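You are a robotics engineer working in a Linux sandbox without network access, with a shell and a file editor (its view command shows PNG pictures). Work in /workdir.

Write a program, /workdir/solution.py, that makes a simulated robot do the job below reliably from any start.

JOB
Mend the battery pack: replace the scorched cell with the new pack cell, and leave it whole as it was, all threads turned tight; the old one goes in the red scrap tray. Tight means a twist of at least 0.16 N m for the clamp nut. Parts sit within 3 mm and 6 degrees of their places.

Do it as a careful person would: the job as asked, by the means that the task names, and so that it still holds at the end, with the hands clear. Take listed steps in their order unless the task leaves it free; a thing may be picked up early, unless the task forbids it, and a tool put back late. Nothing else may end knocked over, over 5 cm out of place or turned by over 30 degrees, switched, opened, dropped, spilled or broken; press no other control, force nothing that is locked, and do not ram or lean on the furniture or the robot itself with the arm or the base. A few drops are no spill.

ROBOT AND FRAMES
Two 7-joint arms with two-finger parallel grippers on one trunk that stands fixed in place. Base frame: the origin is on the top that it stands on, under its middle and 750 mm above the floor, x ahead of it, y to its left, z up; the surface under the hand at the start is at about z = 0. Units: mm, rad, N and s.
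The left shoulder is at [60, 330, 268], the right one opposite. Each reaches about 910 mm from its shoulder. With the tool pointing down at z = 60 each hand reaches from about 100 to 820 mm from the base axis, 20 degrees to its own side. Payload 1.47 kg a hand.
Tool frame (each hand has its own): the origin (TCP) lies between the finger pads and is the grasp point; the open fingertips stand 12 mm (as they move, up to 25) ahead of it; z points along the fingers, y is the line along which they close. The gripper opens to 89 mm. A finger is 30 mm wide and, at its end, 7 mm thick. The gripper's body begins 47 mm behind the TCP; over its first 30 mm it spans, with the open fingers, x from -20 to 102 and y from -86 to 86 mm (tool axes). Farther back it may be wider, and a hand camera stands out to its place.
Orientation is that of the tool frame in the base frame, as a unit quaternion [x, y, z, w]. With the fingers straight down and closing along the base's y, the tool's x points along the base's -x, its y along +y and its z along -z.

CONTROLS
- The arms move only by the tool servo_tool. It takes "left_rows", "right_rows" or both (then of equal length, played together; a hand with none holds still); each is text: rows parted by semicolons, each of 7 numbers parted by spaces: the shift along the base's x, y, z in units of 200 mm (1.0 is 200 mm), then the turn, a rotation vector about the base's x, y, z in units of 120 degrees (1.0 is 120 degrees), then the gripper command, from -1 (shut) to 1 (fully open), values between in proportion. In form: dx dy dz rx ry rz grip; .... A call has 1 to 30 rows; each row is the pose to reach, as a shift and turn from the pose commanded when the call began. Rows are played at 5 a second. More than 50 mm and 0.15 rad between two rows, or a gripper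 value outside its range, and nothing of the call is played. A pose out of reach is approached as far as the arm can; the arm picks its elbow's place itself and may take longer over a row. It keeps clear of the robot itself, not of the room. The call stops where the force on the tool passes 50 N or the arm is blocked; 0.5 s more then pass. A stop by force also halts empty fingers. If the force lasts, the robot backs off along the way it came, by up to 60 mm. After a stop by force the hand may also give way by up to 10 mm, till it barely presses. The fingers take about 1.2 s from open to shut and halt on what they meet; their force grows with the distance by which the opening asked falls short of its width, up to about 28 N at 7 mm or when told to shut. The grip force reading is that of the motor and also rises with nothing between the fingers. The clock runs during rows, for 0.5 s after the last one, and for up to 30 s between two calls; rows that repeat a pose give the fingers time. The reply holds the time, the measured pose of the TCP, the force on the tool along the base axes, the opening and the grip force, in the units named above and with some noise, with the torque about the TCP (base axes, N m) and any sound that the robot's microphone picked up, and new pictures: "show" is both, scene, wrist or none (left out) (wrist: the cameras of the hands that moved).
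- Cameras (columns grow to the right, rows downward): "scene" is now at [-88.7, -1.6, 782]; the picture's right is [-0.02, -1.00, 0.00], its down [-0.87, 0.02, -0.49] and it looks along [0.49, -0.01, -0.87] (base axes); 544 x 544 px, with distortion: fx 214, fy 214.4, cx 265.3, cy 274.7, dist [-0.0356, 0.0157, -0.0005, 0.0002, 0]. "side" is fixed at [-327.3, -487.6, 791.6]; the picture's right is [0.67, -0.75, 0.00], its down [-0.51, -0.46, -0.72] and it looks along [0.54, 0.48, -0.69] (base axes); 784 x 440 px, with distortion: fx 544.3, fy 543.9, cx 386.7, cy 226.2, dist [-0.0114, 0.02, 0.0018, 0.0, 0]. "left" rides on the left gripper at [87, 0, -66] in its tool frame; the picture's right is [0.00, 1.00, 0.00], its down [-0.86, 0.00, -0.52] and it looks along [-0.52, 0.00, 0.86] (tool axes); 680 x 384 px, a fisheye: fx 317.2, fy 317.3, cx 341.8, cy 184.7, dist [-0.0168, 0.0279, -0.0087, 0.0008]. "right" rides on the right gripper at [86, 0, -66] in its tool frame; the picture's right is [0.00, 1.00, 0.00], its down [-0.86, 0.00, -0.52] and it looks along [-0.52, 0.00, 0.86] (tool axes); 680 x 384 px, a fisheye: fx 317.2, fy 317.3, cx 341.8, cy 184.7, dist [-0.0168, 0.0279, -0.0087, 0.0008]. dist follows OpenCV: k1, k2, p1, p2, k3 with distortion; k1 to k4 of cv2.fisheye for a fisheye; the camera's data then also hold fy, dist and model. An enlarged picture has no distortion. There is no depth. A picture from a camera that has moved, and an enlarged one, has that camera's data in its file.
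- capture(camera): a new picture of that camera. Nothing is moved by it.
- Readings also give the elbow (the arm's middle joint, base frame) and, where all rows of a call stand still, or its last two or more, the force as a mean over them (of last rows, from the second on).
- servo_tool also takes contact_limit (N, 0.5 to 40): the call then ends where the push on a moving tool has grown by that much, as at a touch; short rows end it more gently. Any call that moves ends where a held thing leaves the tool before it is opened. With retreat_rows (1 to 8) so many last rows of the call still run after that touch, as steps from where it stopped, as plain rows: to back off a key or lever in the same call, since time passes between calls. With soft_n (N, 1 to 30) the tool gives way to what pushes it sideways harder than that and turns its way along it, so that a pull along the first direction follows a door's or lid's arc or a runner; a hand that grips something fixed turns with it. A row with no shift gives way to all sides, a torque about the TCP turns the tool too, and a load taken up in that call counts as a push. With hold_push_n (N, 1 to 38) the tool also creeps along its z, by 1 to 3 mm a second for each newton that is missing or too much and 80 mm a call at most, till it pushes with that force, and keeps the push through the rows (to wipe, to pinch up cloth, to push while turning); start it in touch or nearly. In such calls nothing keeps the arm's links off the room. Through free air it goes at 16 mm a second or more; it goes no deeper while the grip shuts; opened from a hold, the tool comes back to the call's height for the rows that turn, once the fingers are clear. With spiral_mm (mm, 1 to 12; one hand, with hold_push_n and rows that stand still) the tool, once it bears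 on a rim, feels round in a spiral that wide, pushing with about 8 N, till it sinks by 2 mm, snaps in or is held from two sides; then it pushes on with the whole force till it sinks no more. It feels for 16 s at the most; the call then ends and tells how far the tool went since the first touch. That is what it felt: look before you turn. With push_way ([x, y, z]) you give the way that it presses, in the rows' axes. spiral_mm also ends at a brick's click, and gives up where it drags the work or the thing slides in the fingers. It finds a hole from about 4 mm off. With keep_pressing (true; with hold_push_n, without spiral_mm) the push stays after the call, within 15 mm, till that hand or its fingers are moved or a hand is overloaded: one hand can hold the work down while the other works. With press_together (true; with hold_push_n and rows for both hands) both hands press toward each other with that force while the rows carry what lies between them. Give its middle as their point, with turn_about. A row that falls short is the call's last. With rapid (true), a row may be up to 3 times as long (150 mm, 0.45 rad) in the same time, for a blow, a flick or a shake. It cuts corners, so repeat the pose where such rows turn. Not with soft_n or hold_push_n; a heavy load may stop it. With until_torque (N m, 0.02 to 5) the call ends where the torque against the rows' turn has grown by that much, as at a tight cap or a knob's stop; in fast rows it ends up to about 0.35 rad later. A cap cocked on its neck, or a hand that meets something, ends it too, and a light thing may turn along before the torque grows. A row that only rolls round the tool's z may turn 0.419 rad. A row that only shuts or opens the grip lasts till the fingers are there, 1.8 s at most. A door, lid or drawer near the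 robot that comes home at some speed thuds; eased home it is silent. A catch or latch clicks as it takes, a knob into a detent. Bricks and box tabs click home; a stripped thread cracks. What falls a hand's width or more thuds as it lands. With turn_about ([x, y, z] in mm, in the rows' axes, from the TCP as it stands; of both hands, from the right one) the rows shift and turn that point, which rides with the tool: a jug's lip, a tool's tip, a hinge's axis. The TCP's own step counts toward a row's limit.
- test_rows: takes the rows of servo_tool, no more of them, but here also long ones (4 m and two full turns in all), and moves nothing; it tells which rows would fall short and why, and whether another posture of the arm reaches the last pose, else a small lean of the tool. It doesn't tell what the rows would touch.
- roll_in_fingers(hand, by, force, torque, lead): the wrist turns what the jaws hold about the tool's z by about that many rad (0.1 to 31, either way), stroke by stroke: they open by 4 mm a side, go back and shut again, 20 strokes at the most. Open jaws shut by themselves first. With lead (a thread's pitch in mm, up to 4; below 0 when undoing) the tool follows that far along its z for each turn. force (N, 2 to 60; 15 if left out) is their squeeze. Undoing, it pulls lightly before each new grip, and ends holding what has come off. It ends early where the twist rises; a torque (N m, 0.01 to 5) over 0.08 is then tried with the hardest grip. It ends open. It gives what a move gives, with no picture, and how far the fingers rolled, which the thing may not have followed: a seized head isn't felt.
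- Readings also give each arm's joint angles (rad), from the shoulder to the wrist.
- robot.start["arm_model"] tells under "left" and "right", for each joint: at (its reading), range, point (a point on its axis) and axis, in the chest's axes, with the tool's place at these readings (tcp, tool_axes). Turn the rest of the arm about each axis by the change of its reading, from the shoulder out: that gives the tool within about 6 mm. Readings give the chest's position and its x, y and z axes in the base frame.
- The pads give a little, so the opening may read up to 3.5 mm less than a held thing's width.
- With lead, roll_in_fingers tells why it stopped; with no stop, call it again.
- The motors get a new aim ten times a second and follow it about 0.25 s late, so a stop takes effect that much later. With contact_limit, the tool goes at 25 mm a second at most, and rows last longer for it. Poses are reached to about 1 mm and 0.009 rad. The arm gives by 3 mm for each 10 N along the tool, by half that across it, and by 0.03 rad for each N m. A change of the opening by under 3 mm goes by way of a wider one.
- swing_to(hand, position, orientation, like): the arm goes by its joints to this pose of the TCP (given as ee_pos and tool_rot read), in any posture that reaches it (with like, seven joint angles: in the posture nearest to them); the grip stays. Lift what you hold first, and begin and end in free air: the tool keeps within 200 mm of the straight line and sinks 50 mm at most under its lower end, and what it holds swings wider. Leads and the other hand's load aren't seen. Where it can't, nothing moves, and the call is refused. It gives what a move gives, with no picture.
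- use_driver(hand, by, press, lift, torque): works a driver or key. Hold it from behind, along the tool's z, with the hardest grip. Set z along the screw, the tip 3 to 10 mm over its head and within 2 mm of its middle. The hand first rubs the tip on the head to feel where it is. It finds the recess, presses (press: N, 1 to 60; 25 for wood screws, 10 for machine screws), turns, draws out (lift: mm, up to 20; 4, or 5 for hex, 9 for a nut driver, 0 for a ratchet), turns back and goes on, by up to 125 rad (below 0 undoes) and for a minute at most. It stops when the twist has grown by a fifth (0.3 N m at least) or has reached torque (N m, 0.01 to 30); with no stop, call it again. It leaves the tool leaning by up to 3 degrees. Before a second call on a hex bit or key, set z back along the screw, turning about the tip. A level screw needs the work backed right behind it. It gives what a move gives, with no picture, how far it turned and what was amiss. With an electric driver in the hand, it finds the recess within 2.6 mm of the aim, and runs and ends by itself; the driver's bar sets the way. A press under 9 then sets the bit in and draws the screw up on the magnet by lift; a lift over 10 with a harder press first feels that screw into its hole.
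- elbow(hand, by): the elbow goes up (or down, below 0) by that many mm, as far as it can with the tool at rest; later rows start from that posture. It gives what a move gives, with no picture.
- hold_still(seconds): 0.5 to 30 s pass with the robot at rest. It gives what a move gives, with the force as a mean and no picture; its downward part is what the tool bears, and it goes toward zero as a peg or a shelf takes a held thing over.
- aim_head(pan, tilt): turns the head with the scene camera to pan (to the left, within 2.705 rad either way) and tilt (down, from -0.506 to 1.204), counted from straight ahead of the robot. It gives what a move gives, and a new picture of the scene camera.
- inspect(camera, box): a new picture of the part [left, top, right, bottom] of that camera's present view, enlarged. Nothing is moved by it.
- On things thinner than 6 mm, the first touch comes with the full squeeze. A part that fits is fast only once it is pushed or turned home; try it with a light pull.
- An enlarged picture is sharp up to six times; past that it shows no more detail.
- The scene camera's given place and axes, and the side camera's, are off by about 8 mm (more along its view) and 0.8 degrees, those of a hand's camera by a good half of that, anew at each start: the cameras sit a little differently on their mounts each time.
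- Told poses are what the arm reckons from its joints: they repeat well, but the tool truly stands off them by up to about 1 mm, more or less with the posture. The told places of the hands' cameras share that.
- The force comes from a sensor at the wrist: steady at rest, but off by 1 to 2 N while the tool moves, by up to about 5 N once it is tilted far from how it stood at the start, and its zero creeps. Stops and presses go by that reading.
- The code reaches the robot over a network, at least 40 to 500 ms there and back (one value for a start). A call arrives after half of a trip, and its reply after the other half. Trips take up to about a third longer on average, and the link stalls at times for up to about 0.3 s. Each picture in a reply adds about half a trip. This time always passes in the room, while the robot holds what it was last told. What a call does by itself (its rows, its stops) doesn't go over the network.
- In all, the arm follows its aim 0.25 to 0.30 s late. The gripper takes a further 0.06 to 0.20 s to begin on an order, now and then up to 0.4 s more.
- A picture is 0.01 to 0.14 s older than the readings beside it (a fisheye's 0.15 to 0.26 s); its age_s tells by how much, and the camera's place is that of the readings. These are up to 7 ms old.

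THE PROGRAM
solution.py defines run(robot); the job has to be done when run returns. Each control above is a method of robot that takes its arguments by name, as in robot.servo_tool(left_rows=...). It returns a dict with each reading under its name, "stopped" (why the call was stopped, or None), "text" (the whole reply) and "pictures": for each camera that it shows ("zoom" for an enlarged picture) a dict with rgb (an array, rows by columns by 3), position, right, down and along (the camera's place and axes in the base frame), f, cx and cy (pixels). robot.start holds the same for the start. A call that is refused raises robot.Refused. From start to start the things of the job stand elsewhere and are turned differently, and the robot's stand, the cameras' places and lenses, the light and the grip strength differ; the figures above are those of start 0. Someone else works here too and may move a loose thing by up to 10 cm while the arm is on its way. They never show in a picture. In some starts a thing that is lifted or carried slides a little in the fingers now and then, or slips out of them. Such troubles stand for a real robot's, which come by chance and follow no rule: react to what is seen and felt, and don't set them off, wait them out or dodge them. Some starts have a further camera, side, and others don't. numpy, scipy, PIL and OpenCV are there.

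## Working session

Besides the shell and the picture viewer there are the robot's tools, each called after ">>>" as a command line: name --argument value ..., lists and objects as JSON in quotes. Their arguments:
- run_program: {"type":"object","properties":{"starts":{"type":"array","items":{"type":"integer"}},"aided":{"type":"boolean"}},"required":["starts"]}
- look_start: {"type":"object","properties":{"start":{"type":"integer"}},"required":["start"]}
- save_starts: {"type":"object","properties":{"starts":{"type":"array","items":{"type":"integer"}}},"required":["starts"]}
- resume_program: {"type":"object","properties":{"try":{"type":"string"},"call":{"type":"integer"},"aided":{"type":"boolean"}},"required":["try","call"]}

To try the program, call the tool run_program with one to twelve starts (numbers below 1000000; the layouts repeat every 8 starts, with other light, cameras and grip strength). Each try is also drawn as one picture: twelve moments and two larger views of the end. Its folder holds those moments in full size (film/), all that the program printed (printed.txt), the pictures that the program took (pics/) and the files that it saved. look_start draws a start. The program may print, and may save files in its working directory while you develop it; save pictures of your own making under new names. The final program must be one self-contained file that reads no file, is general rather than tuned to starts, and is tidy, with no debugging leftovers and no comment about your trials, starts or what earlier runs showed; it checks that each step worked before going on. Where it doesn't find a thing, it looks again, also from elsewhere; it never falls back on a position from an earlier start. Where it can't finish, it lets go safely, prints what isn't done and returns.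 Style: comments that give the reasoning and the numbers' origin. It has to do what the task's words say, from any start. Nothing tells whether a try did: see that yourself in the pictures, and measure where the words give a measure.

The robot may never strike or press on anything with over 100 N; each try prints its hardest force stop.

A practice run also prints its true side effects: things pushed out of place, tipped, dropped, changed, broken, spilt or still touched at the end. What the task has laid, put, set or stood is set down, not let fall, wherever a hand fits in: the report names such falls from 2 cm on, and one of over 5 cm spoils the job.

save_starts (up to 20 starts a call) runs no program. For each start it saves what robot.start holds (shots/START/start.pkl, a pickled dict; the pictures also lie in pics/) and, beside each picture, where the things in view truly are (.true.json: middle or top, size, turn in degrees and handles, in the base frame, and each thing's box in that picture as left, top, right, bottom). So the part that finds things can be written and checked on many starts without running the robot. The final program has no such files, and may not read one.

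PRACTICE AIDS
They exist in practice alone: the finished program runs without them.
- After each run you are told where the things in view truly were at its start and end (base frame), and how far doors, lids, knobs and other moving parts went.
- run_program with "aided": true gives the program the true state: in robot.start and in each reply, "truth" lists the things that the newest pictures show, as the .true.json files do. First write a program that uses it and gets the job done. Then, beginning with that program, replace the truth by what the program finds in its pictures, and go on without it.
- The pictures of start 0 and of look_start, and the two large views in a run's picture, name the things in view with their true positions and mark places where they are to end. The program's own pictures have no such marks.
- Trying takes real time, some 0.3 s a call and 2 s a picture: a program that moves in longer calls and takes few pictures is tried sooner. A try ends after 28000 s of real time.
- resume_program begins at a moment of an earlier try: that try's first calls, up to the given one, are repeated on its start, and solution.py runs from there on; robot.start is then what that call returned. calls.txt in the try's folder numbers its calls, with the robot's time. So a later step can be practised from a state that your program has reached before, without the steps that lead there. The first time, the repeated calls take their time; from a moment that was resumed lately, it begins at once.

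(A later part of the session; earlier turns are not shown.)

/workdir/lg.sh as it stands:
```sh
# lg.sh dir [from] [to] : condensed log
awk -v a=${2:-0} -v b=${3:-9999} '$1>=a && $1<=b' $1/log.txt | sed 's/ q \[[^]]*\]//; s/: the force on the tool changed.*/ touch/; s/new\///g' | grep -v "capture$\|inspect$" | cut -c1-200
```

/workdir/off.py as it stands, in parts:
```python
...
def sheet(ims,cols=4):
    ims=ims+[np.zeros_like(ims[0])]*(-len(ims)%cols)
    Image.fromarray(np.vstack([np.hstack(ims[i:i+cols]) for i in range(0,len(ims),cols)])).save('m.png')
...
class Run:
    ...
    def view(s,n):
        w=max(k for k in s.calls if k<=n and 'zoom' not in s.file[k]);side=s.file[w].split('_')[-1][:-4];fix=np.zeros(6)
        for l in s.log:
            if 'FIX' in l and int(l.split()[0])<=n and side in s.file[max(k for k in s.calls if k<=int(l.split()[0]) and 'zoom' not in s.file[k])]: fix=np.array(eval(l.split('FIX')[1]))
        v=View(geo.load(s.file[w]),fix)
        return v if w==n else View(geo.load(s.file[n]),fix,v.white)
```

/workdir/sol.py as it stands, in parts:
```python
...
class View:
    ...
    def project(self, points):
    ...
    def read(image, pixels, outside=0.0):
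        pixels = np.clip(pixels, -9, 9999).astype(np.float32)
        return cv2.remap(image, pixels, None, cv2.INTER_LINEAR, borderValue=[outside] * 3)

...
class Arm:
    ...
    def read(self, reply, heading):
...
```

>>> run_program --starts '[48,49,50,51,52,53,54,55]' --aided true

```text
start 48: the program ran to its end; ended at 457 s after 216 calls; force stops 0; side effects: none; picture: runs/029_start48/film.png
truly, at the start (base frame, mm): battery pack base middle [125.0, 43.0, 59.0], turned -83.0 degrees; pack cell middle [121.0, 81.0, 42.0], turned -83.0 degrees; pack cell middle [124.0, 56.0, 42.0], turned -83.0 degrees; pack cell middle [221.0, 313.0, 37.0], turned -66.0 degrees; pack cell middle [130.0, 4.0, 42.0], turned -83.0 degrees; cell spacer middle [125.0, 43.0, 60.0], turned -83.0 degrees; pressure pad middle [125.0, 43.0, 85.0], turned -83.0 degrees; protection board middle [125.0, 43.0, 94.0], turned -83.0 degrees; pack lid middle [125.0, 43.0, 102.0], turned -83.0 degrees; clamp nut middle [118.0, 106.0, 114.0], turned -83.0 degrees; clamp nut middle [133.0, -21.0, 114.0], turned -83.0 degrees; scorched cell middle [127.0, 30.0, 42.0], turned -83.0 degrees; red scrap tray top [200.0, -357.0, 4.0], turned -75.0 degrees; leaflet middle [319.0, 2.0, 133.0], turned -90.0 degrees; dust blower middle [328.0, 335.0, 56.0], turned -85.0 degrees; folded t-shirt middle [540.0, 98.0, 31.0], turned 1.0 degrees
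truly, at the end (base frame, mm): battery pack base middle [125.0, 41.0, 59.0], turned -83.0 degrees; pack cell middle [120.0, 80.0, 43.0], turned -83.0 degrees; pack cell middle [123.0, 54.0, 43.0], turned -83.0 degrees; pack cell middle [221.0, 313.0, 37.0], turned -66.0 degrees; pack cell middle [130.0, 3.0, 43.0], turned -83.0 degrees; cell spacer middle [125.0, 41.0, 60.0], turned -83.0 degrees; copper bus bar middle [125.0, 41.0, 78.0], turned -83.0 degrees; pressure pad middle [439.0, -533.0, 4.0], turned 90.0 degrees; protection board middle [295.0, -473.0, 6.0], turned 180.0 degrees; pack lid middle [379.0, -330.0, 5.0], turned 90.0 degrees; clamp nut middle [306.0, -354.0, 8.0], turned 123.0 degrees; clamp nut middle [305.0, -306.0, 8.0], turned -54.0 degrees; scorched cell middle [127.0, 28.0, 43.0], turned -83.0 degrees; red scrap tray top [200.0, -357.0, 4.0], turned -75.0 degrees; dust blower middle [328.0, 335.0, 56.0], turned -85.0 degrees; leaflet middle [547.0, 445.0, 133.0], turned -90.0 degrees
196 Trying again: the bus bar slipped out of the fingers
213 Giving up: the spacer is nowhere to be seen
213 Not done: taking off the bus bar; finding the scorched cell; putting the scorched cell in the red tray; fitting the new

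start 49: the program ran to its end; ended at 1206 s after 606 calls; force stops 0; side effects: none; picture: runs/029_start49/film.png
truly, at the start (base frame, mm): battery pack base middle [131.0, 45.0, 59.0], turned -83.0 degrees; pack cell middle [126.0, 83.0, 42.0], turned -83.0 degrees; pack cell middle [129.0, 58.0, 42.0], turned -83.0 degrees; pack cell middle [170.0, 326.0, 37.0], turned -86.0 degrees; pack cell middle [136.0, 6.0, 42.0], turned -83.0 degrees; cell spacer middle [131.0, 45.0, 60.0], turned -83.0 degrees; copper bus bar middle [131.0, 45.0, 78.0], turned -83.0 degrees; pressure pad middle [131.0, 45.0, 85.0], turned -83.0 degrees; protection board middle [131.0, 45.0, 94.0], turned -83.0 degrees; pack lid middle [131.0, 45.0, 102.0], turned -83.0 degrees; clamp nut middle [123.0, 108.0, 114.0], turned -83.0 degrees; clamp nut middle [139.0, -19.0, 114.0], turned -83.0 degrees; scorched cell middle [132.0, 32.0, 42.0], turned -83.0 degrees; red scrap tray top [189.0, -347.0, 4.0], turned -124.0 degrees; leaflet middle [318.0, 15.0, 133.0], turned -90.0 degrees; cloth tray middle [543.0, -255.0, 11.0], turned -90.0 degrees
truly, at the end (base frame, mm): battery pack base middle [129.0, 41.0, 59.0], turned -82.0 degrees; pack cell middle [124.0, 80.0, 42.0], turned -82.0 degrees; pack cell middle [128.0, 54.0, 42.0], turned -82.0 degrees; pack cell middle [131.0, 29.0, 42.0], turned -154.0 degrees; pack cell middle [135.0, 3.0, 42.0], turned -82.0 degrees; cell spacer middle [129.0, 42.0, 60.0], turned -82.0 degrees; copper bus bar middle [129.0, 42.0, 78.0], turned -82.0 degrees; pressure pad middle [129.0, 41.0, 85.0], turned -82.0 degrees; protection board middle [130.0, 41.0, 94.0], turned -82.0 degrees; pack lid middle [129.0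, 41.0, 102.0], turned -82.0 degrees; clamp nut middle [121.0, 105.0, 114.0], turned 70.0 degrees; clamp nut middle [138.0, -22.0, 114.0], turned 162.0 degrees; scorched cell middle [189.0, -347.0, 37.0], turned 173.0 degrees; red scrap tray top [189.0, -347.0, 4.0], turned -124.0 degrees; dust blower middle [328.0, 335.0, 56.0], turned -85.0 degrees; leaflet middle [547.0, 445.0, 133.0], turned -90.0 degrees
603 Done: tightening the nuts

start 50: the program ran to its end; ended at 1311 s after 634 calls; force stops 0; side effects: none; picture: runs/029_start50/film.png
truly, at the start (base frame, mm): battery pack base middle [139.0, 31.0, 59.0], turned -95.0 degrees; pack cell middle [142.0, 70.0, 42.0], turned -95.0 degrees; pack cell middle [140.0, 44.0, 42.0], turned -95.0 degrees; pack cell middle [200.0, 304.0, 37.0], turned -57.0 degrees; pack cell middle [135.0, -8.0, 42.0], turned -95.0 degrees; cell spacer middle [139.0, 31.0, 60.0], turned -95.0 degrees; copper bus bar middle [139.0, 31.0, 78.0], turned -95.0 degrees; pressure pad middle [139.0, 31.0, 85.0], turned -95.0 degrees; protection board middle [139.0, 31.0, 94.0], turned -95.0 degrees; pack lid middle [139.0, 31.0, 102.0], turned -95.0 degrees; clamp nut middle [145.0, 95.0, 114.0], turned -95.0 degrees; clamp nut middle [133.0, -33.0, 114.0], turned -95.0 degrees; scorched cell middle [137.0, 18.0, 42.0], turned -95.0 degrees; red scrap tray top [210.0, -329.0, 4.0], turned -106.0 degrees; leaflet middle [318.0, 15.0, 133.0], turned -90.0 degrees; dust blower middle [328.0, 335.0, 56.0], turned -85.0 degrees
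truly, at the end (base frame, mm): battery pack base middle [147.0, 25.0, 59.0], turned -100.0 degrees; pack cell middle [154.0, 63.0, 42.0], turned -100.0 degrees; pack cell middle [149.0, 37.0, 42.0], turned -100.0 degrees; pack cell middle [145.0, 12.0, 42.0], turned -141.0 degrees; pack cell middle [140.0, -14.0, 42.0], turned -100.0 degrees; cell spacer middle [147.0, 25.0, 60.0], turned -100.0 degrees; copper bus bar middle [147.0, 25.0, 78.0], turned -100.0 degrees; pressure pad middle [147.0, 24.0, 85.0], turned -100.0 degrees; protection board middle [147.0, 25.0, 94.0], turned -100.0 degrees; pack lid middle [147.0, 24.0, 102.0], turned -100.0 degrees; clamp nut middle [158.0, 88.0, 114.0], turned 41.0 degrees; clamp nut middle [136.0, -39.0, 114.0], turned 141.0 degrees; scorched cell middle [211.0, -330.0, 37.0], turned 180.0 degrees; red scrap tray top [210.0, -329.0, 4.0], turned -106.0 degrees; dust blower middle [328.0, 335.0, 56.0], turned -85.0 degrees; leaflet middle [547.0, 445.0, 133.0], turned -90.0 degrees
341 Trying again: the protection board slipped out of the fingers
631 Done: tightening the nuts

start 51: the program ran to its end; ended at 1217 s after 648 calls; force stops 0; side effects: none; picture: runs/029_start51/film.png
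truly, at the start (base frame, mm): battery pack base middle [108.0, -10.0, 59.0], turned -89.0 degrees; pack cell middle [107.0, 29.0, 42.0], turned -89.0 degrees; pack cell middle [108.0, 3.0, 42.0], turned -89.0 degrees; pack cell middle [201.0, 337.0, 37.0], turned -112.0 degrees; cell spacer middle [108.0, -10.0, 60.0], turned -89.0 degrees; protection board middle [108.0, -10.0, 94.0], turned -89.0 degrees; pack lid middle [108.0, -10.0, 102.0], turned -89.0 degrees; clamp nut middle [106.0, 54.0, 114.0], turned -89.0 degrees; clamp nut middle [110.0, -74.0, 114.0], turned -89.0 degrees; scorched cell middle [108.0, -23.0, 42.0], turned -89.0 degrees; red scrap tray top [204.0, -347.0, 4.0], turned -64.0 degrees; folded t-shirt middle [540.0, 98.0, 31.0], turned 1.0 degrees; leaflet middle [301.0, -9.0, 133.0], turned -89.0 degrees; cloth tray middle [543.0, -255.0, 11.0], turned -90.0 degrees; dust blower middle [328.0, 335.0, 56.0], turned -85.0 degrees; folded t-shirt middle [547.0, 109.0, 10.0], turned -1.0 degrees
truly, at the end (base frame, mm): battery pack base middle [108.0, -9.0, 59.0], turned -90.0 degrees; pack cell middle [108.0, 30.0, 42.0], turned -90.0 degrees; pack cell middle [108.0, 4.0, 42.0], turned -90.0 degrees; pack cell middle [109.0, -21.0, 42.0], turned -170.0 degrees; pack cell middle [108.0, -48.0, 42.0], turned -90.0 degrees; cell spacer middle [108.0, -8.0, 60.0], turned -90.0 degrees; pressure pad middle [108.0, -9.0, 85.0], turned -90.0 degrees; protection board middle [108.0, -9.0, 94.0], turned -90.0 degrees; pack lid middle [108.0, -9.0, 102.0], turned -90.0 degrees; clamp nut middle [108.0, 55.0, 114.0], turned 56.0 degrees; clamp nut middle [108.0, -73.0, 114.0], turned 65.0 degrees; scorched cell middle [205.0, -346.0, 37.0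], turned -180.0 degrees; red scrap tray top [204.0, -347.0, 4.0], turned -64.0 degrees; dust blower middle [328.0, 335.0, 56.0], turned -85.0 degrees; leaflet middle [547.0, 445.0, 133.0], turned -90.0 degrees; scrap tray middle [204.0, -347.0, 13.0], turned -64.0 degrees
149 Trying again: the protection board slipped out of the fingers
326 Trying again: the fingers did not close on the pressure pad
645 Done: tightening the nuts

start 52: the program ran to its end; ended at 719 s after 371 calls; force stops 0; side effects: none; picture: runs/029_start52/film.png
truly, at the start (base frame, mm): battery pack base middle [136.0, 47.0, 59.0], turned -99.0 degrees; pack cell middle [142.0, 86.0, 42.0], turned -99.0 degrees; pack cell middle [138.0, 60.0, 42.0], turned -99.0 degrees; pack cell middle [219.0, 300.0, 37.0], turned -82.0 degrees; pack cell middle [130.0, 9.0, 42.0], turned -99.0 degrees; cell spacer middle [136.0, 47.0, 60.0], turned -99.0 degrees; copper bus bar middle [136.0, 47.0, 78.0], turned -99.0 degrees; pressure pad middle [136.0, 47.0, 85.0], turned -99.0 degrees; protection board middle [136.0, 47.0, 94.0], turned -99.0 degrees; pack lid middle [136.0, 47.0, 102.0], turned -99.0 degrees; clamp nut middle [146.0, 110.0, 114.0], turned -99.0 degrees; clamp nut middle [126.0, -16.0, 114.0], turned -99.0 degrees; scorched cell middle [134.0, 34.0, 42.0], turned -99.0 degrees; red scrap tray top [183.0, -311.0, 4.0], turned -97.0 degrees; leaflet middle [318.0, 15.0, 133.0], turned -90.0 degrees; dust blower middle [328.0, 335.0, 56.0], turned -85.0 degrees
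truly, at the end (base frame, mm): battery pack base middle [136.0, 47.0, 59.0], turned -99.0 degrees; pack cell middle [142.0, 85.0, 43.0], turned -99.0 degrees; pack cell middle [138.0, 60.0, 43.0], turned -99.0 degrees; pack cell middle [134.0, 34.0, 43.0], turned -20.0 degrees; pack cell middle [129.0, 9.0, 43.0], turned -99.0 degrees; cell spacer middle [136.0, 47.0, 60.0], turned -99.0 degrees; copper bus bar middle [136.0, 47.0, 78.0], turned -99.0 degrees; pressure pad middle [136.0, 47.0, 85.0], turned -99.0 degrees; protection board middle [340.0, -390.0, 17.0], turned 117.0 degrees; pack lid middle [375.0, -331.0, 5.0], turned -90.0 degrees; clamp nut middle [283.0, -438.0, 8.0], turned 16.0 degrees; clamp nut middle [304.0, -343.0, 8.0], turned 99.0 degrees; scorched cell middle [181.0, -311.0, 37.0], turned -162.0 degrees; red scrap tray top [183.0, -311.0, 4.0], turned -97.0 degrees; dust blower middle [328.0, 335.0, 56.0], turned -85.0 degrees; leaflet middle [547.0, 445.0, 133.0], turned -90.0 degrees
336 Trying again: the protection board slipped out of the fingers
350 Trying again: no hand gets at the protection board
356 Trying again: no hand gets at the protection board
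362 Trying again: no hand gets at the protection board
368 Trying again: no hand gets at the protection board
368 Giving up: it did not work in 5 attempts
368 Not done: fitting the protection board; fitting the lid; screwing on the right nut; screwing on the left nut; tightening

start 53: the program ran to its end; ended at 1332 s after 624 calls; force stops 0; side effects: none; picture: runs/029_start53/film.png
truly, at the start (base frame, mm): battery pack base middle [143.0, 35.0, 59.0], turned -93.0 degrees; pack cell middle [145.0, 74.0, 42.0], turned -93.0 degrees; pack cell middle [144.0, 48.0, 42.0], turned -93.0 degrees; pack cell middle [225.0, 306.0, 37.0], turned -77.0 degrees; pack cell middle [141.0, -4.0, 42.0], turned -93.0 degrees; cell spacer middle [143.0, 35.0, 60.0], turned -93.0 degrees; copper bus bar middle [143.0, 35.0, 78.0], turned -93.0 degrees; pressure pad middle [143.0, 35.0, 85.0], turned -93.0 degrees; protection board middle [143.0, 35.0, 94.0], turned -93.0 degrees; pack lid middle [143.0, 35.0, 102.0], turned -93.0 degrees; clamp nut middle [146.0, 99.0, 114.0], turned -93.0 degrees; clamp nut middle [140.0, -29.0, 114.0], turned -93.0 degrees; scorched cell middle [143.0, 22.0, 42.0], turned -93.0 degrees; red scrap tray top [225.0, -331.0, 4.0], turned -59.0 degrees; leaflet middle [318.0, 15.0, 133.0], turned -90.0 degrees; dust blower middle [328.0, 335.0, 56.0], turned -85.0 degrees
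truly, at the end (base frame, mm): battery pack base middle [146.0, 37.0, 59.0], turned -92.0 degrees; pack cell middle [147.0, 76.0, 42.0], turned -92.0 degrees; pack cell middle [146.0, 50.0, 42.0], turned -92.0 degrees; pack cell middle [145.0, 23.0, 42.0], turned -17.0 degrees; pack cell middle [144.0, -2.0, 42.0], turned -92.0 degrees; cell spacer middle [146.0, 36.0, 60.0], turned -92.0 degrees; copper bus bar middle [145.0, 37.0, 78.0], turned -92.0 degrees; pressure pad middle [145.0, 36.0, 85.0], turned -92.0 degrees; protection board middle [146.0, 37.0, 94.0], turned -92.0 degrees; pack lid middle [146.0, 37.0, 102.0], turned -92.0 degrees; clamp nut middle [148.0, 101.0, 114.0], turned 44.0 degrees; clamp nut middle [143.0, -27.0, 114.0], turned 111.0 degrees; scorched cell middle [225.0, -332.0, 37.0], turned 180.0 degrees; red scrap tray top [225.0, -331.0, 4.0], turned -59.0 degrees; dust blower middle [328.0, 335.0, 56.0], turned -85.0 degrees; leaflet middle [547.0, 445.0, 133.0], turned -90.0 degrees
336 Trying again: the protection board slipped out of the fingers
621 Done: tightening the nuts

start 54: the program ran to its end; ended at 1148 s after 602 calls; force stops 0; side effects: none; picture: runs/029_start54/film.png
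truly, at the start (base frame, mm): battery pack base middle [131.0, 42.0, 59.0], turned -96.0 degrees; pack cell middle [135.0, 80.0, 42.0], turned -96.0 degrees; pack cell middle [132.0, 55.0, 42.0], turned -96.0 degrees; pack cell middle [224.0, 338.0, 37.0], turned -88.0 degrees; pack cell middle [127.0, 3.0, 42.0], turned -96.0 degrees; cell spacer middle [131.0, 42.0, 60.0], turned -96.0 degrees; copper bus bar middle [131.0, 42.0, 78.0], turned -96.0 degrees; pressure pad middle [131.0, 42.0, 85.0], turned -96.0 degrees; protection board middle [131.0, 42.0, 94.0], turned -96.0 degrees; pack lid middle [131.0, 42.0, 102.0], turned -96.0 degrees; clamp nut middle [137.0, 105.0, 114.0], turned -96.0 degrees; clamp nut middle [124.0, -22.0, 114.0], turned -96.0 degrees; scorched cell middle [129.0, 29.0, 42.0], turned -96.0 degrees; red scrap tray top [200.0, -299.0, 4.0], turned -116.0 degrees; leaflet middle [318.0, 15.0, 133.0], turned -90.0 degrees; dust blower middle [328.0, 335.0, 56.0], turned -85.0 degrees
truly, at the end (base frame, mm): battery pack base middle [131.0, 39.0, 59.0], turned -97.0 degrees; pack cell middle [136.0, 78.0, 42.0], turned -97.0 degrees; pack cell middle [133.0, 52.0, 42.0], turned -97.0 degrees; pack cell middle [130.0, 26.0, 42.0], turned -39.0 degrees; pack cell middle [127.0, 1.0, 42.0], turned -97.0 degrees; cell spacer middle [132.0, 39.0, 60.0], turned -97.0 degrees; copper bus bar middle [131.0, 40.0, 78.0], turned -97.0 degrees; pressure pad middle [131.0, 39.0, 85.0], turned -97.0 degrees; protection board middle [131.0, 39.0, 94.0], turned -97.0 degrees; pack lid middle [131.0, 39.0, 102.0], turned -97.0 degrees; clamp nut middle [139.0, 103.0, 114.0], turned 66.0 degrees; clamp nut middle [124.0, -24.0, 114.0], turned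 145.0 degrees; scorched cell middle [199.0, -300.0, 37.0], turned -168.0 degrees; red scrap tray top [200.0, -299.0, 4.0], turned -116.0 degrees; dust blower middle [328.0, 335.0, 56.0], turned -85.0 degrees; leaflet middle [547.0, 445.0, 133.0], turned -90.0 degrees
599 Done: tightening the nuts

start 55: the program ran to its end; ended at 638 s after 306 calls; force stops 4, the hardest at 50 N; side effects: none; picture: runs/029_start55/film.png
truly, at the start (base frame, mm): battery pack base middle [125.0, 14.0, 59.0], turned -82.0 degrees; pack cell middle [120.0, 52.0, 42.0], turned -82.0 degrees; pack cell middle [123.0, 27.0, 42.0], turned -82.0 degrees; pack cell middle [170.0, 324.0, 37.0], turned -109.0 degrees; pack cell middle [130.0, -25.0, 42.0], turned -82.0 degrees; cell spacer middle [125.0, 14.0, 60.0], turned -82.0 degrees; copper bus bar middle [125.0, 14.0, 78.0], turned -82.0 degrees; pressure pad middle [125.0, 14.0, 85.0], turned -82.0 degrees; protection board middle [125.0, 14.0, 94.0], turned -82.0 degrees; pack lid middle [125.0, 14.0, 102.0], turned -82.0 degrees; clamp nut middle [117.0, 77.0, 114.0], turned -82.0 degrees; clamp nut middle [133.0, -50.0, 114.0], turned -82.0 degrees; red scrap tray top [223.0, -371.0, 4.0], turned -105.0 degrees; leaflet middle [318.0, 15.0, 133.0], turned -90.0 degrees; folded t-shirt middle [540.0, 98.0, 31.0], turned 1.0 degrees; folded t-shirt middle [547.0, 109.0, 10.0], turned -1.0 degrees
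truly, at the end (base frame, mm): battery pack base middle [129.0, 12.0, 59.0], turned -81.0 degrees; pack cell middle [124.0, 51.0, 43.0], turned -81.0 degrees; pack cell middle [127.0, 25.0, 43.0], turned -81.0 degrees; pack cell middle [130.0, 0.0, 43.0], turned 178.0 degrees; pack cell middle [135.0, -26.0, 43.0], turned -81.0 degrees; cell spacer middle [129.0, 12.0, 60.0], turned -81.0 degrees; copper bus bar middle [556.0, -711.0, 3.0], turned 179.0 degrees; pressure pad middle [497.0, -533.0, 4.0], turned 90.0 degrees; protection board middle [427.0, -533.0, 6.0], turned 90.0 degrees; pack lid middle [379.0, -330.0, 5.0], turned -90.0 degrees; clamp nut middle [306.0, -353.0, 8.0], turned 32.0 degrees; clamp nut middle [294.0, -414.0, 8.0], turned 37.0 degrees; scorched cell middle [221.0, -372.0, 37.0], turned 166.0 degrees; red scrap tray top [223.0, -371.0, 4.0], turned -105.0 degrees; dust blower middle [328.0, 335.0, 56.0], turned -85.0 degrees; leaflet middle [547.0, 445.0, 133.0], turned -90.0 degrees
291 Trying again: the bus bar has been moved
294 Trying again: the right arm did not get where it was sent
297 Trying again: the right arm did not get where it was sent
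300 Trying again: the right arm did not get where it was sent
303 Trying again: the right arm did not get where it was sent
303 Giving up: it did not work in 5 attempts
303 Not done: fitting the bus bar; fitting the pressure pad; fitting the protection board; fitting the lid; screwing on the
```

```bash
cd /workdir; c() { bash lg.sh runs/029_start$1 $2 $3 | sed 's/[a-z_\/]*\/\([a-z_]*\/[a-z_]*\) /\1 /' | cut -c1-175; echo; }; c 48 192 206; c 52 331 350; c 55 286 297
```

```text
192 t422 reach_down/feel r [125.5 40.5 101. ] f [-0.3 0.7 0. ] tq 0.02 w 25.6 g 0.0  
193 t424 grasp/set_opening r [125.5 40.4 100.9] f [-0.3 0.8 0.1] tq 0.02 w 18.0 g 27.6  
194 t425 lift_load/lift_out r [125.5 40.2 102.3] f [-0.3 0.8 -1.1] tq 0.01 w 18.0 g 27.9  
195 t427 lift_load/lift_out r [125.7 40.5 105.8] f [-0.5 0.5 -1.4] tq 0.0 w 18.0 g 28.0  
196 t429 lift_load/lift_out r [125.3 40.2 156.5] f [-0.5 0.3 0.3] tq 0.0 w 0.0 g 22.3 stopped in row 10 (right hand): the held thing left the tool; the commanded pose is now t
196 t429 ## Trying again: the bus bar slipped out of the fingers
197 t430 back_off/set_opening r [125.3 40.2 156.4] f [-0.2 0.9 0. ] tq 0.01 w 7.9 g 0.0  
198 t432 back_off r [125. 39.9 196. ] f [-0.1 0.7 -0.2] tq 0.01 w 7.9 g 0.1  
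198 t432 ROUTE [125. 40. 196. 97. -0.] [ 198. -265. 298. 48. -0.] [ 330. -330. 400. 0. 0.]
199 t437 use/travel r [ 330. -329.6 399.5] f [-0.1 0.6 0.1] tq 0.0 w 59.9 g 0.0  
199 t437 ROUTE [330. 330. 400. 0. 0.] [228. 305. 277. -41. 0.] [125. 40. 170. -83. 0.]
200 t441 lookouts/travel l [125. 41. 154.1] f [-0.2 -0.4 -0.3] tq 0.0 w 54.4 g 0.1  
204 t441 SIGHT spacer False 0.23 0.34 0.30 0.30 0.31 False
205 t445 lookouts/travel l [126.1 40.7 314.2] f [-0.3 -0. -0.2] tq 0.0 w 54.4 g 0.1  

331 t673 reach_down/feel r [ 438.1 -533.9 26.8] f [ 0.3 -0.1 -0.4] tq -0.02 w 47.7 g 0.0  
332 t674 grasp/set_opening r [ 438.1 -533.9 26.7] f [ 0.4 0. -0.3] tq -0.02 w 33.9 g 28.1  
333 t676 lift_load/lift_out r [ 438.3 -534. 28.4] f [ 0.3 0.1 -1.1] tq -0.02 w 33.9 g 27.8  
334 t677 lift_load/lift_out r [ 438.2 -534. 31.4] f [ 0. 0. -0.8] tq -0.03 w 33.9 g 28.2  
335 t679 lift_load/lift_out r [ 438.1 -533.9 62.1] f [ 0.2 -0.2 -0.6] tq -0.03 w 33.9 g 28.4  
335 t679 ROUTE [ 438. -534. 156. -90. 0.] [ 167. -124. 156. -5. 0.] [137. 46. 161. 81. 0.]
336 t682 bring_over/travel r [ 288.5 -310.1 156.3] f [ 0.3 0. -0.5] tq -0.04 w 0.0 g 17.2 stopped in row 13 (right hand): the held thing left the tool; the commanded pose is n
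336 t682 ## Trying again: the protection board slipped out of the fingers
337 t684 back_off/set_opening r [ 289.2 -309.9 156.8] f [ 0.4 0. -0.4] tq -0.03 w 8.1 g 0.0  
338 t686 back_off r [ 289.3 -309.6 196.8] f [ 0.5 -0.2 -1. ] tq -0.03 w 8.1 g 0.1  
339 t688 lookouts/travel r [ 289.5 -309.5 228.2] f [ 0.1 -0.1 -0.6] tq -0.03 w 54.0 g 0.0  
342 t688 SIGHT protection board [ 338.2 -390.3 8. -62.5 0. ] 0.56 0.56 0.52 0.00 0.00 ERR [ -1.8 -0.3 -26. ] 0.5 tilt 12
342 t688 ROUTE [ 289. -310. 228. -43. 0.] [ 313. -350. 163. -53. 0.] [ 338. -390. 153. -63. 0.]
343 t691 locate/travel r [ 339.6 -390. 99. ] f [ 0.3 -0.1 -0.5] tq -0.03 w 54.0 g 0.0  
346 t691 SIGHT protection board [ 338.6 -389.2 8. -62.3 0. ] 0.24 0.24 0.56 0.52 0.59 0.20 0.59 0.56 ERR [ -1.4 0.8 -26. ] 0.7 tilt 12
347 t694 lookouts/travel r [ 339.6 -388.8 98.8] f [ 0.5 -0.1 -0.6] tq -0.02 w 54.0 g 0.0  
350 t694 SIGHT protection board [ 338.7 -389.3 8. -62.2 0. ] 0.31 0.23 0.58 0.57 0.62 0.30 0.62 0.58 ERR [ -1.3 0.7 -26. ] 0.8 tilt 12
350 t694 ## Trying again: no hand gets at the protection board

286 t609 SIGHT bus bar [ 486.8 -654.1 6. -0.1 0. ] 0.98 0.97 0.95 0.95 ERR [-1.2 -1.1 0. ] -0.1 tilt 0
287 t609 plan_grip/reaches test_rows every row is in reach
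288 t612 pick_up/travel r [ 486.9 -654.4 60.9] f [ 0.1 -0. -0.2] tq 0.01 w 32.0 g 0.1  
291 t612 SIGHT bus bar [ 535.7 -712.1 6. -0.8 0. ] 0.50 0.58 0.55 0.00 0.00 0.00 ERR [-20.3 -1.1 0. ] 0.2 tilt 0
291 t612 ## Trying again: the bus bar has been moved
292 t614 back_off/set_opening r [ 486.8 -654.4 60.9] f [-0.1 -0.1 -0.1] tq 0.0 w 40.1 g 0.0  
293 t616 back_off r [ 487.1 -654.8 101.3] f [-0.1 -0.1 -0.3] tq 0.0 w 40.1 g 0.0  
293 t616 ROUTE [ 487. -654. 153. -0. 0.] [ 511. -683. 153. -0. 0.] [ 536. -712. 153. -1. 0.]
294 t618 lookouts/travel r [ 526.7 -683.7 152.7] f [-0.8 4.5 2.4] tq -0.05 w 37.7 g 0.3 stopped in row 7 (right hand): the force on the tool passed its limit at 50 N (the read
294 t618 ## Trying again: the right arm did not get where it was sent
295 t619 back_off/set_opening r [ 526.6 -678.8 150.8] f [-4.5 10.7 1.8] tq -0.27 w 44.5 g 0.0  ['stops so far: 1, the hardest at 50 N']
296 t621 back_off r [ 526.6 -678.2 186. ] f [ 0. 8.2 -4.9] tq -0.06 w 43.9 g 0.1  ['stops so far: 1, the hardest at 50 N']
297 t622 lookouts/travel r [ 532.8 -682.7 179.5] f [-0.3 -0.8 0. ] tq 0.0 w 38.1 g 0.0 stopped in row 4 (right hand): the force on the tool passed its limit at 50 N (the readi
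297 t622 ## Trying again: the right arm did not get where it was sent
```

```bash
cd /workdir && c() { bash lg.sh runs/029_start$1 $2 $3 | sed 's/[a-z_\/]*\/\([a-z_]*\/[a-z_]*\) /\1 /' | cut -c1-175; echo; }; c 50 339 347; c 51 147 156; c 51 321 331; c 53 334 342
```

```text
339 t739 lift_load/lift_out r [ 439.1 -534.8 28.2] f [-0.4 -0.3 -0.4] tq 0.0 w 33.9 g 27.8  
340 t741 lift_load/lift_out r [ 439.1 -534.6 30.9] f [-0.2 -0.4 -0.2] tq 0.0 w 33.9 g 28.0  
341 t744 lift_load/lift_out r [ 438.9 -534.3 61.2] f [-0.3 -0.5 0.3] tq 0.01 w 0.0 g 23.2 stopped in row 7 (right hand): the held thing left the tool; the commanded pose is no
341 t744 ## Trying again: the protection board slipped out of the fingers
342 t745 back_off/set_opening r [ 438.9 -534.3 61.1] f [-0.1 -0.6 0.1] tq 0.0 w 8.2 g 0.0  
343 t747 back_off r [ 438.6 -534.1 101.5] f [-0.2 -0.5 0. ] tq 0.0 w 8.2 g 0.1  
344 t749 lookouts/travel r [ 439.4 -534.8 133.5] f [-0.5 -0.5 0.3] tq 0.0 w 54.2 g 0.1  
346 t749 SIGHT protection board [ 440.6 -535.8 8. -90.2 0. ] 0.81 0.85 0.08 0.72 ERR [ 0.6 0.2 -3. ] -0.2 tilt 0
347 t752 locate/travel r [ 440.9 -536. 98.1] f [-0. -0.6 -0.1] tq 0.0 w 54.2 g 0.1  

147 t350 lift_load/lift_out r [107.5 -11.2 116.4] f [-0.2 0.3 -0.4] tq 0.02 w 34.0 g 27.6  
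148 t351 lift_load/lift_out r [107.6 -11.2 119.6] f [-0.4 0.3 -0.6] tq 0.01 w 34.0 g 27.7  
149 t354 lift_load/lift_out r [107.2 -11. 155.8] f [-0.2 0.2 -0.1] tq 0.01 w 0.0 g 22.6 stopped in row 8 (right hand): the held thing left the tool; the commanded pose is now 
149 t354 ## Trying again: the protection board slipped out of the fingers
150 t355 back_off/set_opening r [107.2 -11. 155.7] f [-0.1 0.2 -0.3] tq 0.0 w 8.0 g 0.1  
151 t357 back_off r [107.1 -11.3 195.9] f [-0.3 0.3 -0.2] tq 0.0 w 8.0 g 0.1  
152 t359 lookouts/travel r [107.4 -10.4 228.1] f [-0.2 -0. 0. ] tq 0.01 w 54.4 g 0.1  
154 t359 SIGHT protection board [107.8 -11.8 97. 91.1 0. ] 0.98 0.98 0.02 0.97 ERR [-0.2 -0.8 -3. ] 0.1 tilt 0
155 t362 locate/travel r [107.6 -11.4 187.3] f [-0.2 0.3 -0.4] tq 0.0 w 54.4 g 0.0  

321 t644 SIGHT pressure pad [ 509.7 -533.2 8. -90.2 0. ] 0.96 0.96 0.96 0.96 ERR [-0.3 -0.2 0. ] -0.2 tilt 0
322 t646 reach_down/travel r [ 510.2 -532.4 51.6] f [-0.4 0.2 0.1] tq 0.0 w 39.6 g 0.0  
323 t647 reach_down/settle r [ 510.3 -532.5 51.8] f [-0.4 0.2 0.2] tq 0.01 w 39.6 g 0.0  
324 t649 reach_down/settle r [ 509. -533.8 50.4] f [-0.4 0.2 -0.2] tq 0.0 w 39.6 g 0.0  
325 t651 reach_down/feel r [ 509. -533.6 25.7] f [-0.5 0.2 -0.1] tq 0.0 w 39.6 g 0.1  
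326 t653 grasp/set_opening r [ 508.9 -533.5 25.6] f [-0.6 0. 0.1] tq 0.0 w 0.0 g 22.5  
326 t653 ## Trying again: the fingers did not close on the pressure pad
327 t654 back_off/set_opening r [ 508.9 -533.5 25.6] f [-0.6 0.1 0.1] tq 0.01 w 8.0 g 0.1  
328 t656 back_off r [ 509.3 -533.7 66. ] f [-0.6 0. -0.3] tq 0.0 w 8.0 g 0.0  
329 t657 lookouts/travel r [ 509.2 -533.9 97.9] f [-0.7 0.4 0.1] tq 0.0 w 46.0 g 0.1  
331 t657 SIGHT pressure pad [ 558.8 -606.3 8. -87. 0. ] 0.47 0.68 0.68 ERR [-0.2 -0.3 0. ] 0.0 tilt 0
331 t657 ROUTE [ 510. -533. 153. -90. 0.] [ 534. -570. 153. -89. 0.] [ 559. -606. 153. -87. 0.]

334 t753 lift_load/lift_out r [ 439.2 -533.4 27.9] f [-0.4 0.6 0. ] tq 0.0 w 33.9 g 27.7  
335 t754 lift_load/lift_out r [ 438.9 -533.8 30.6] f [-0.3 0.7 -0. ] tq 0.0 w 33.9 g 28.1  
336 t757 lift_load/lift_out r [ 438.9 -533.3 60.8] f [-0.3 0.7 0.3] tq 0.0 w 0.0 g 22.7 stopped in row 7 (right hand): the held thing left the tool; the commanded pose is now 
336 t757 ## Trying again: the protection board slipped out of the fingers
337 t759 back_off/set_opening r [ 438.9 -533.3 60.8] f [-0.3 0.7 0.3] tq 0.0 w 8.2 g 0.1  
338 t761 back_off r [ 438.7 -533.1 101.5] f [-0.4 0.7 0.5] tq 0.0 w 8.2 g 0.1  
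339 t763 lookouts/travel r [ 439.1 -533.2 133.2] f [-0.5 0.7 0.6] tq 0.0 w 54.2 g 0.1  
341 t763 SIGHT protection board [ 438.9 -533. 8. -89.9 0. ] 1.00 1.00 0.09 0.73 ERR [-0.1 1. -3. ] 0.1 tilt 0
342 t766 locate/travel r [ 439. -533. 98.3] f [-0.2 0.5 0.2] tq 0.0 w 54.2 g 0.1  
```

View /workdir/runs/029_start55/film.png

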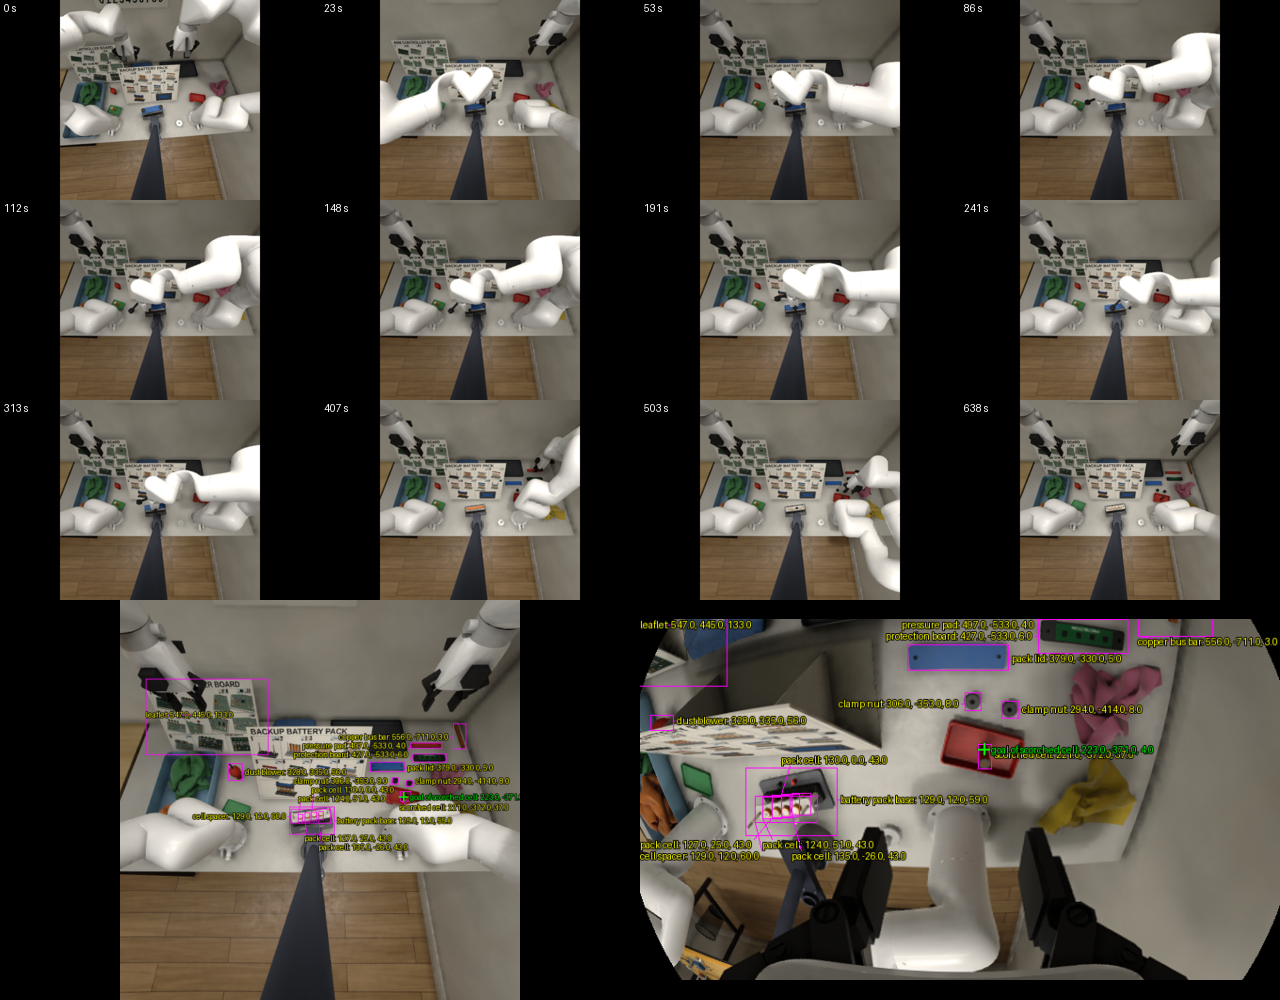

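```bash
cd /workdir && cat > t14.py <<'E'
from off import *
ims=[]
for s in (55,48):
    r=Run(f'runs/029_start{s}')
    ns=[int(l.split()[0]) for l in r.log if l.endswith('survey/look capture')]
    vs=[r.view(n) for n in ns]
    X,Y=np.meshgrid(np.arange(800,-100,-1.25),np.arange(900,-900,-1.25),indexing='ij');P=np.stack([X,Y,0*X],-1)
    im=np.where((Y>0)[...,None],vs[0].read(vs[0].rgb,vs[0].project(P)),vs[1].read(vs[1].rgb,vs[1].project(P)))
    im=(np.clip(im/1.2,0,1)**0.8*255).astype(np.uint8)
    for x in range(-100,800,100): cv2.line(im,(0,int((800-x)/1.25)),(1440,int((800-x)/1.25)),(0,255,255),1);cv2.putText(im,str(x),(700,int((800-x)/1.25)-2),0,0.45,(255,0,255),1)
    for y in range(-800,900,100): cv2.line(im,(int((900-y)/1.25),0),(int((900-y)/1.25),720),(0,255,255),1);cv2.putText(im,str(y),(int((900-y)/1.25)+2,12),0,0.45,(255,0,255),1)
    ims.append(im)
sheet(ims,1)
E
python3 t14.py
```

```text
(no output)
```

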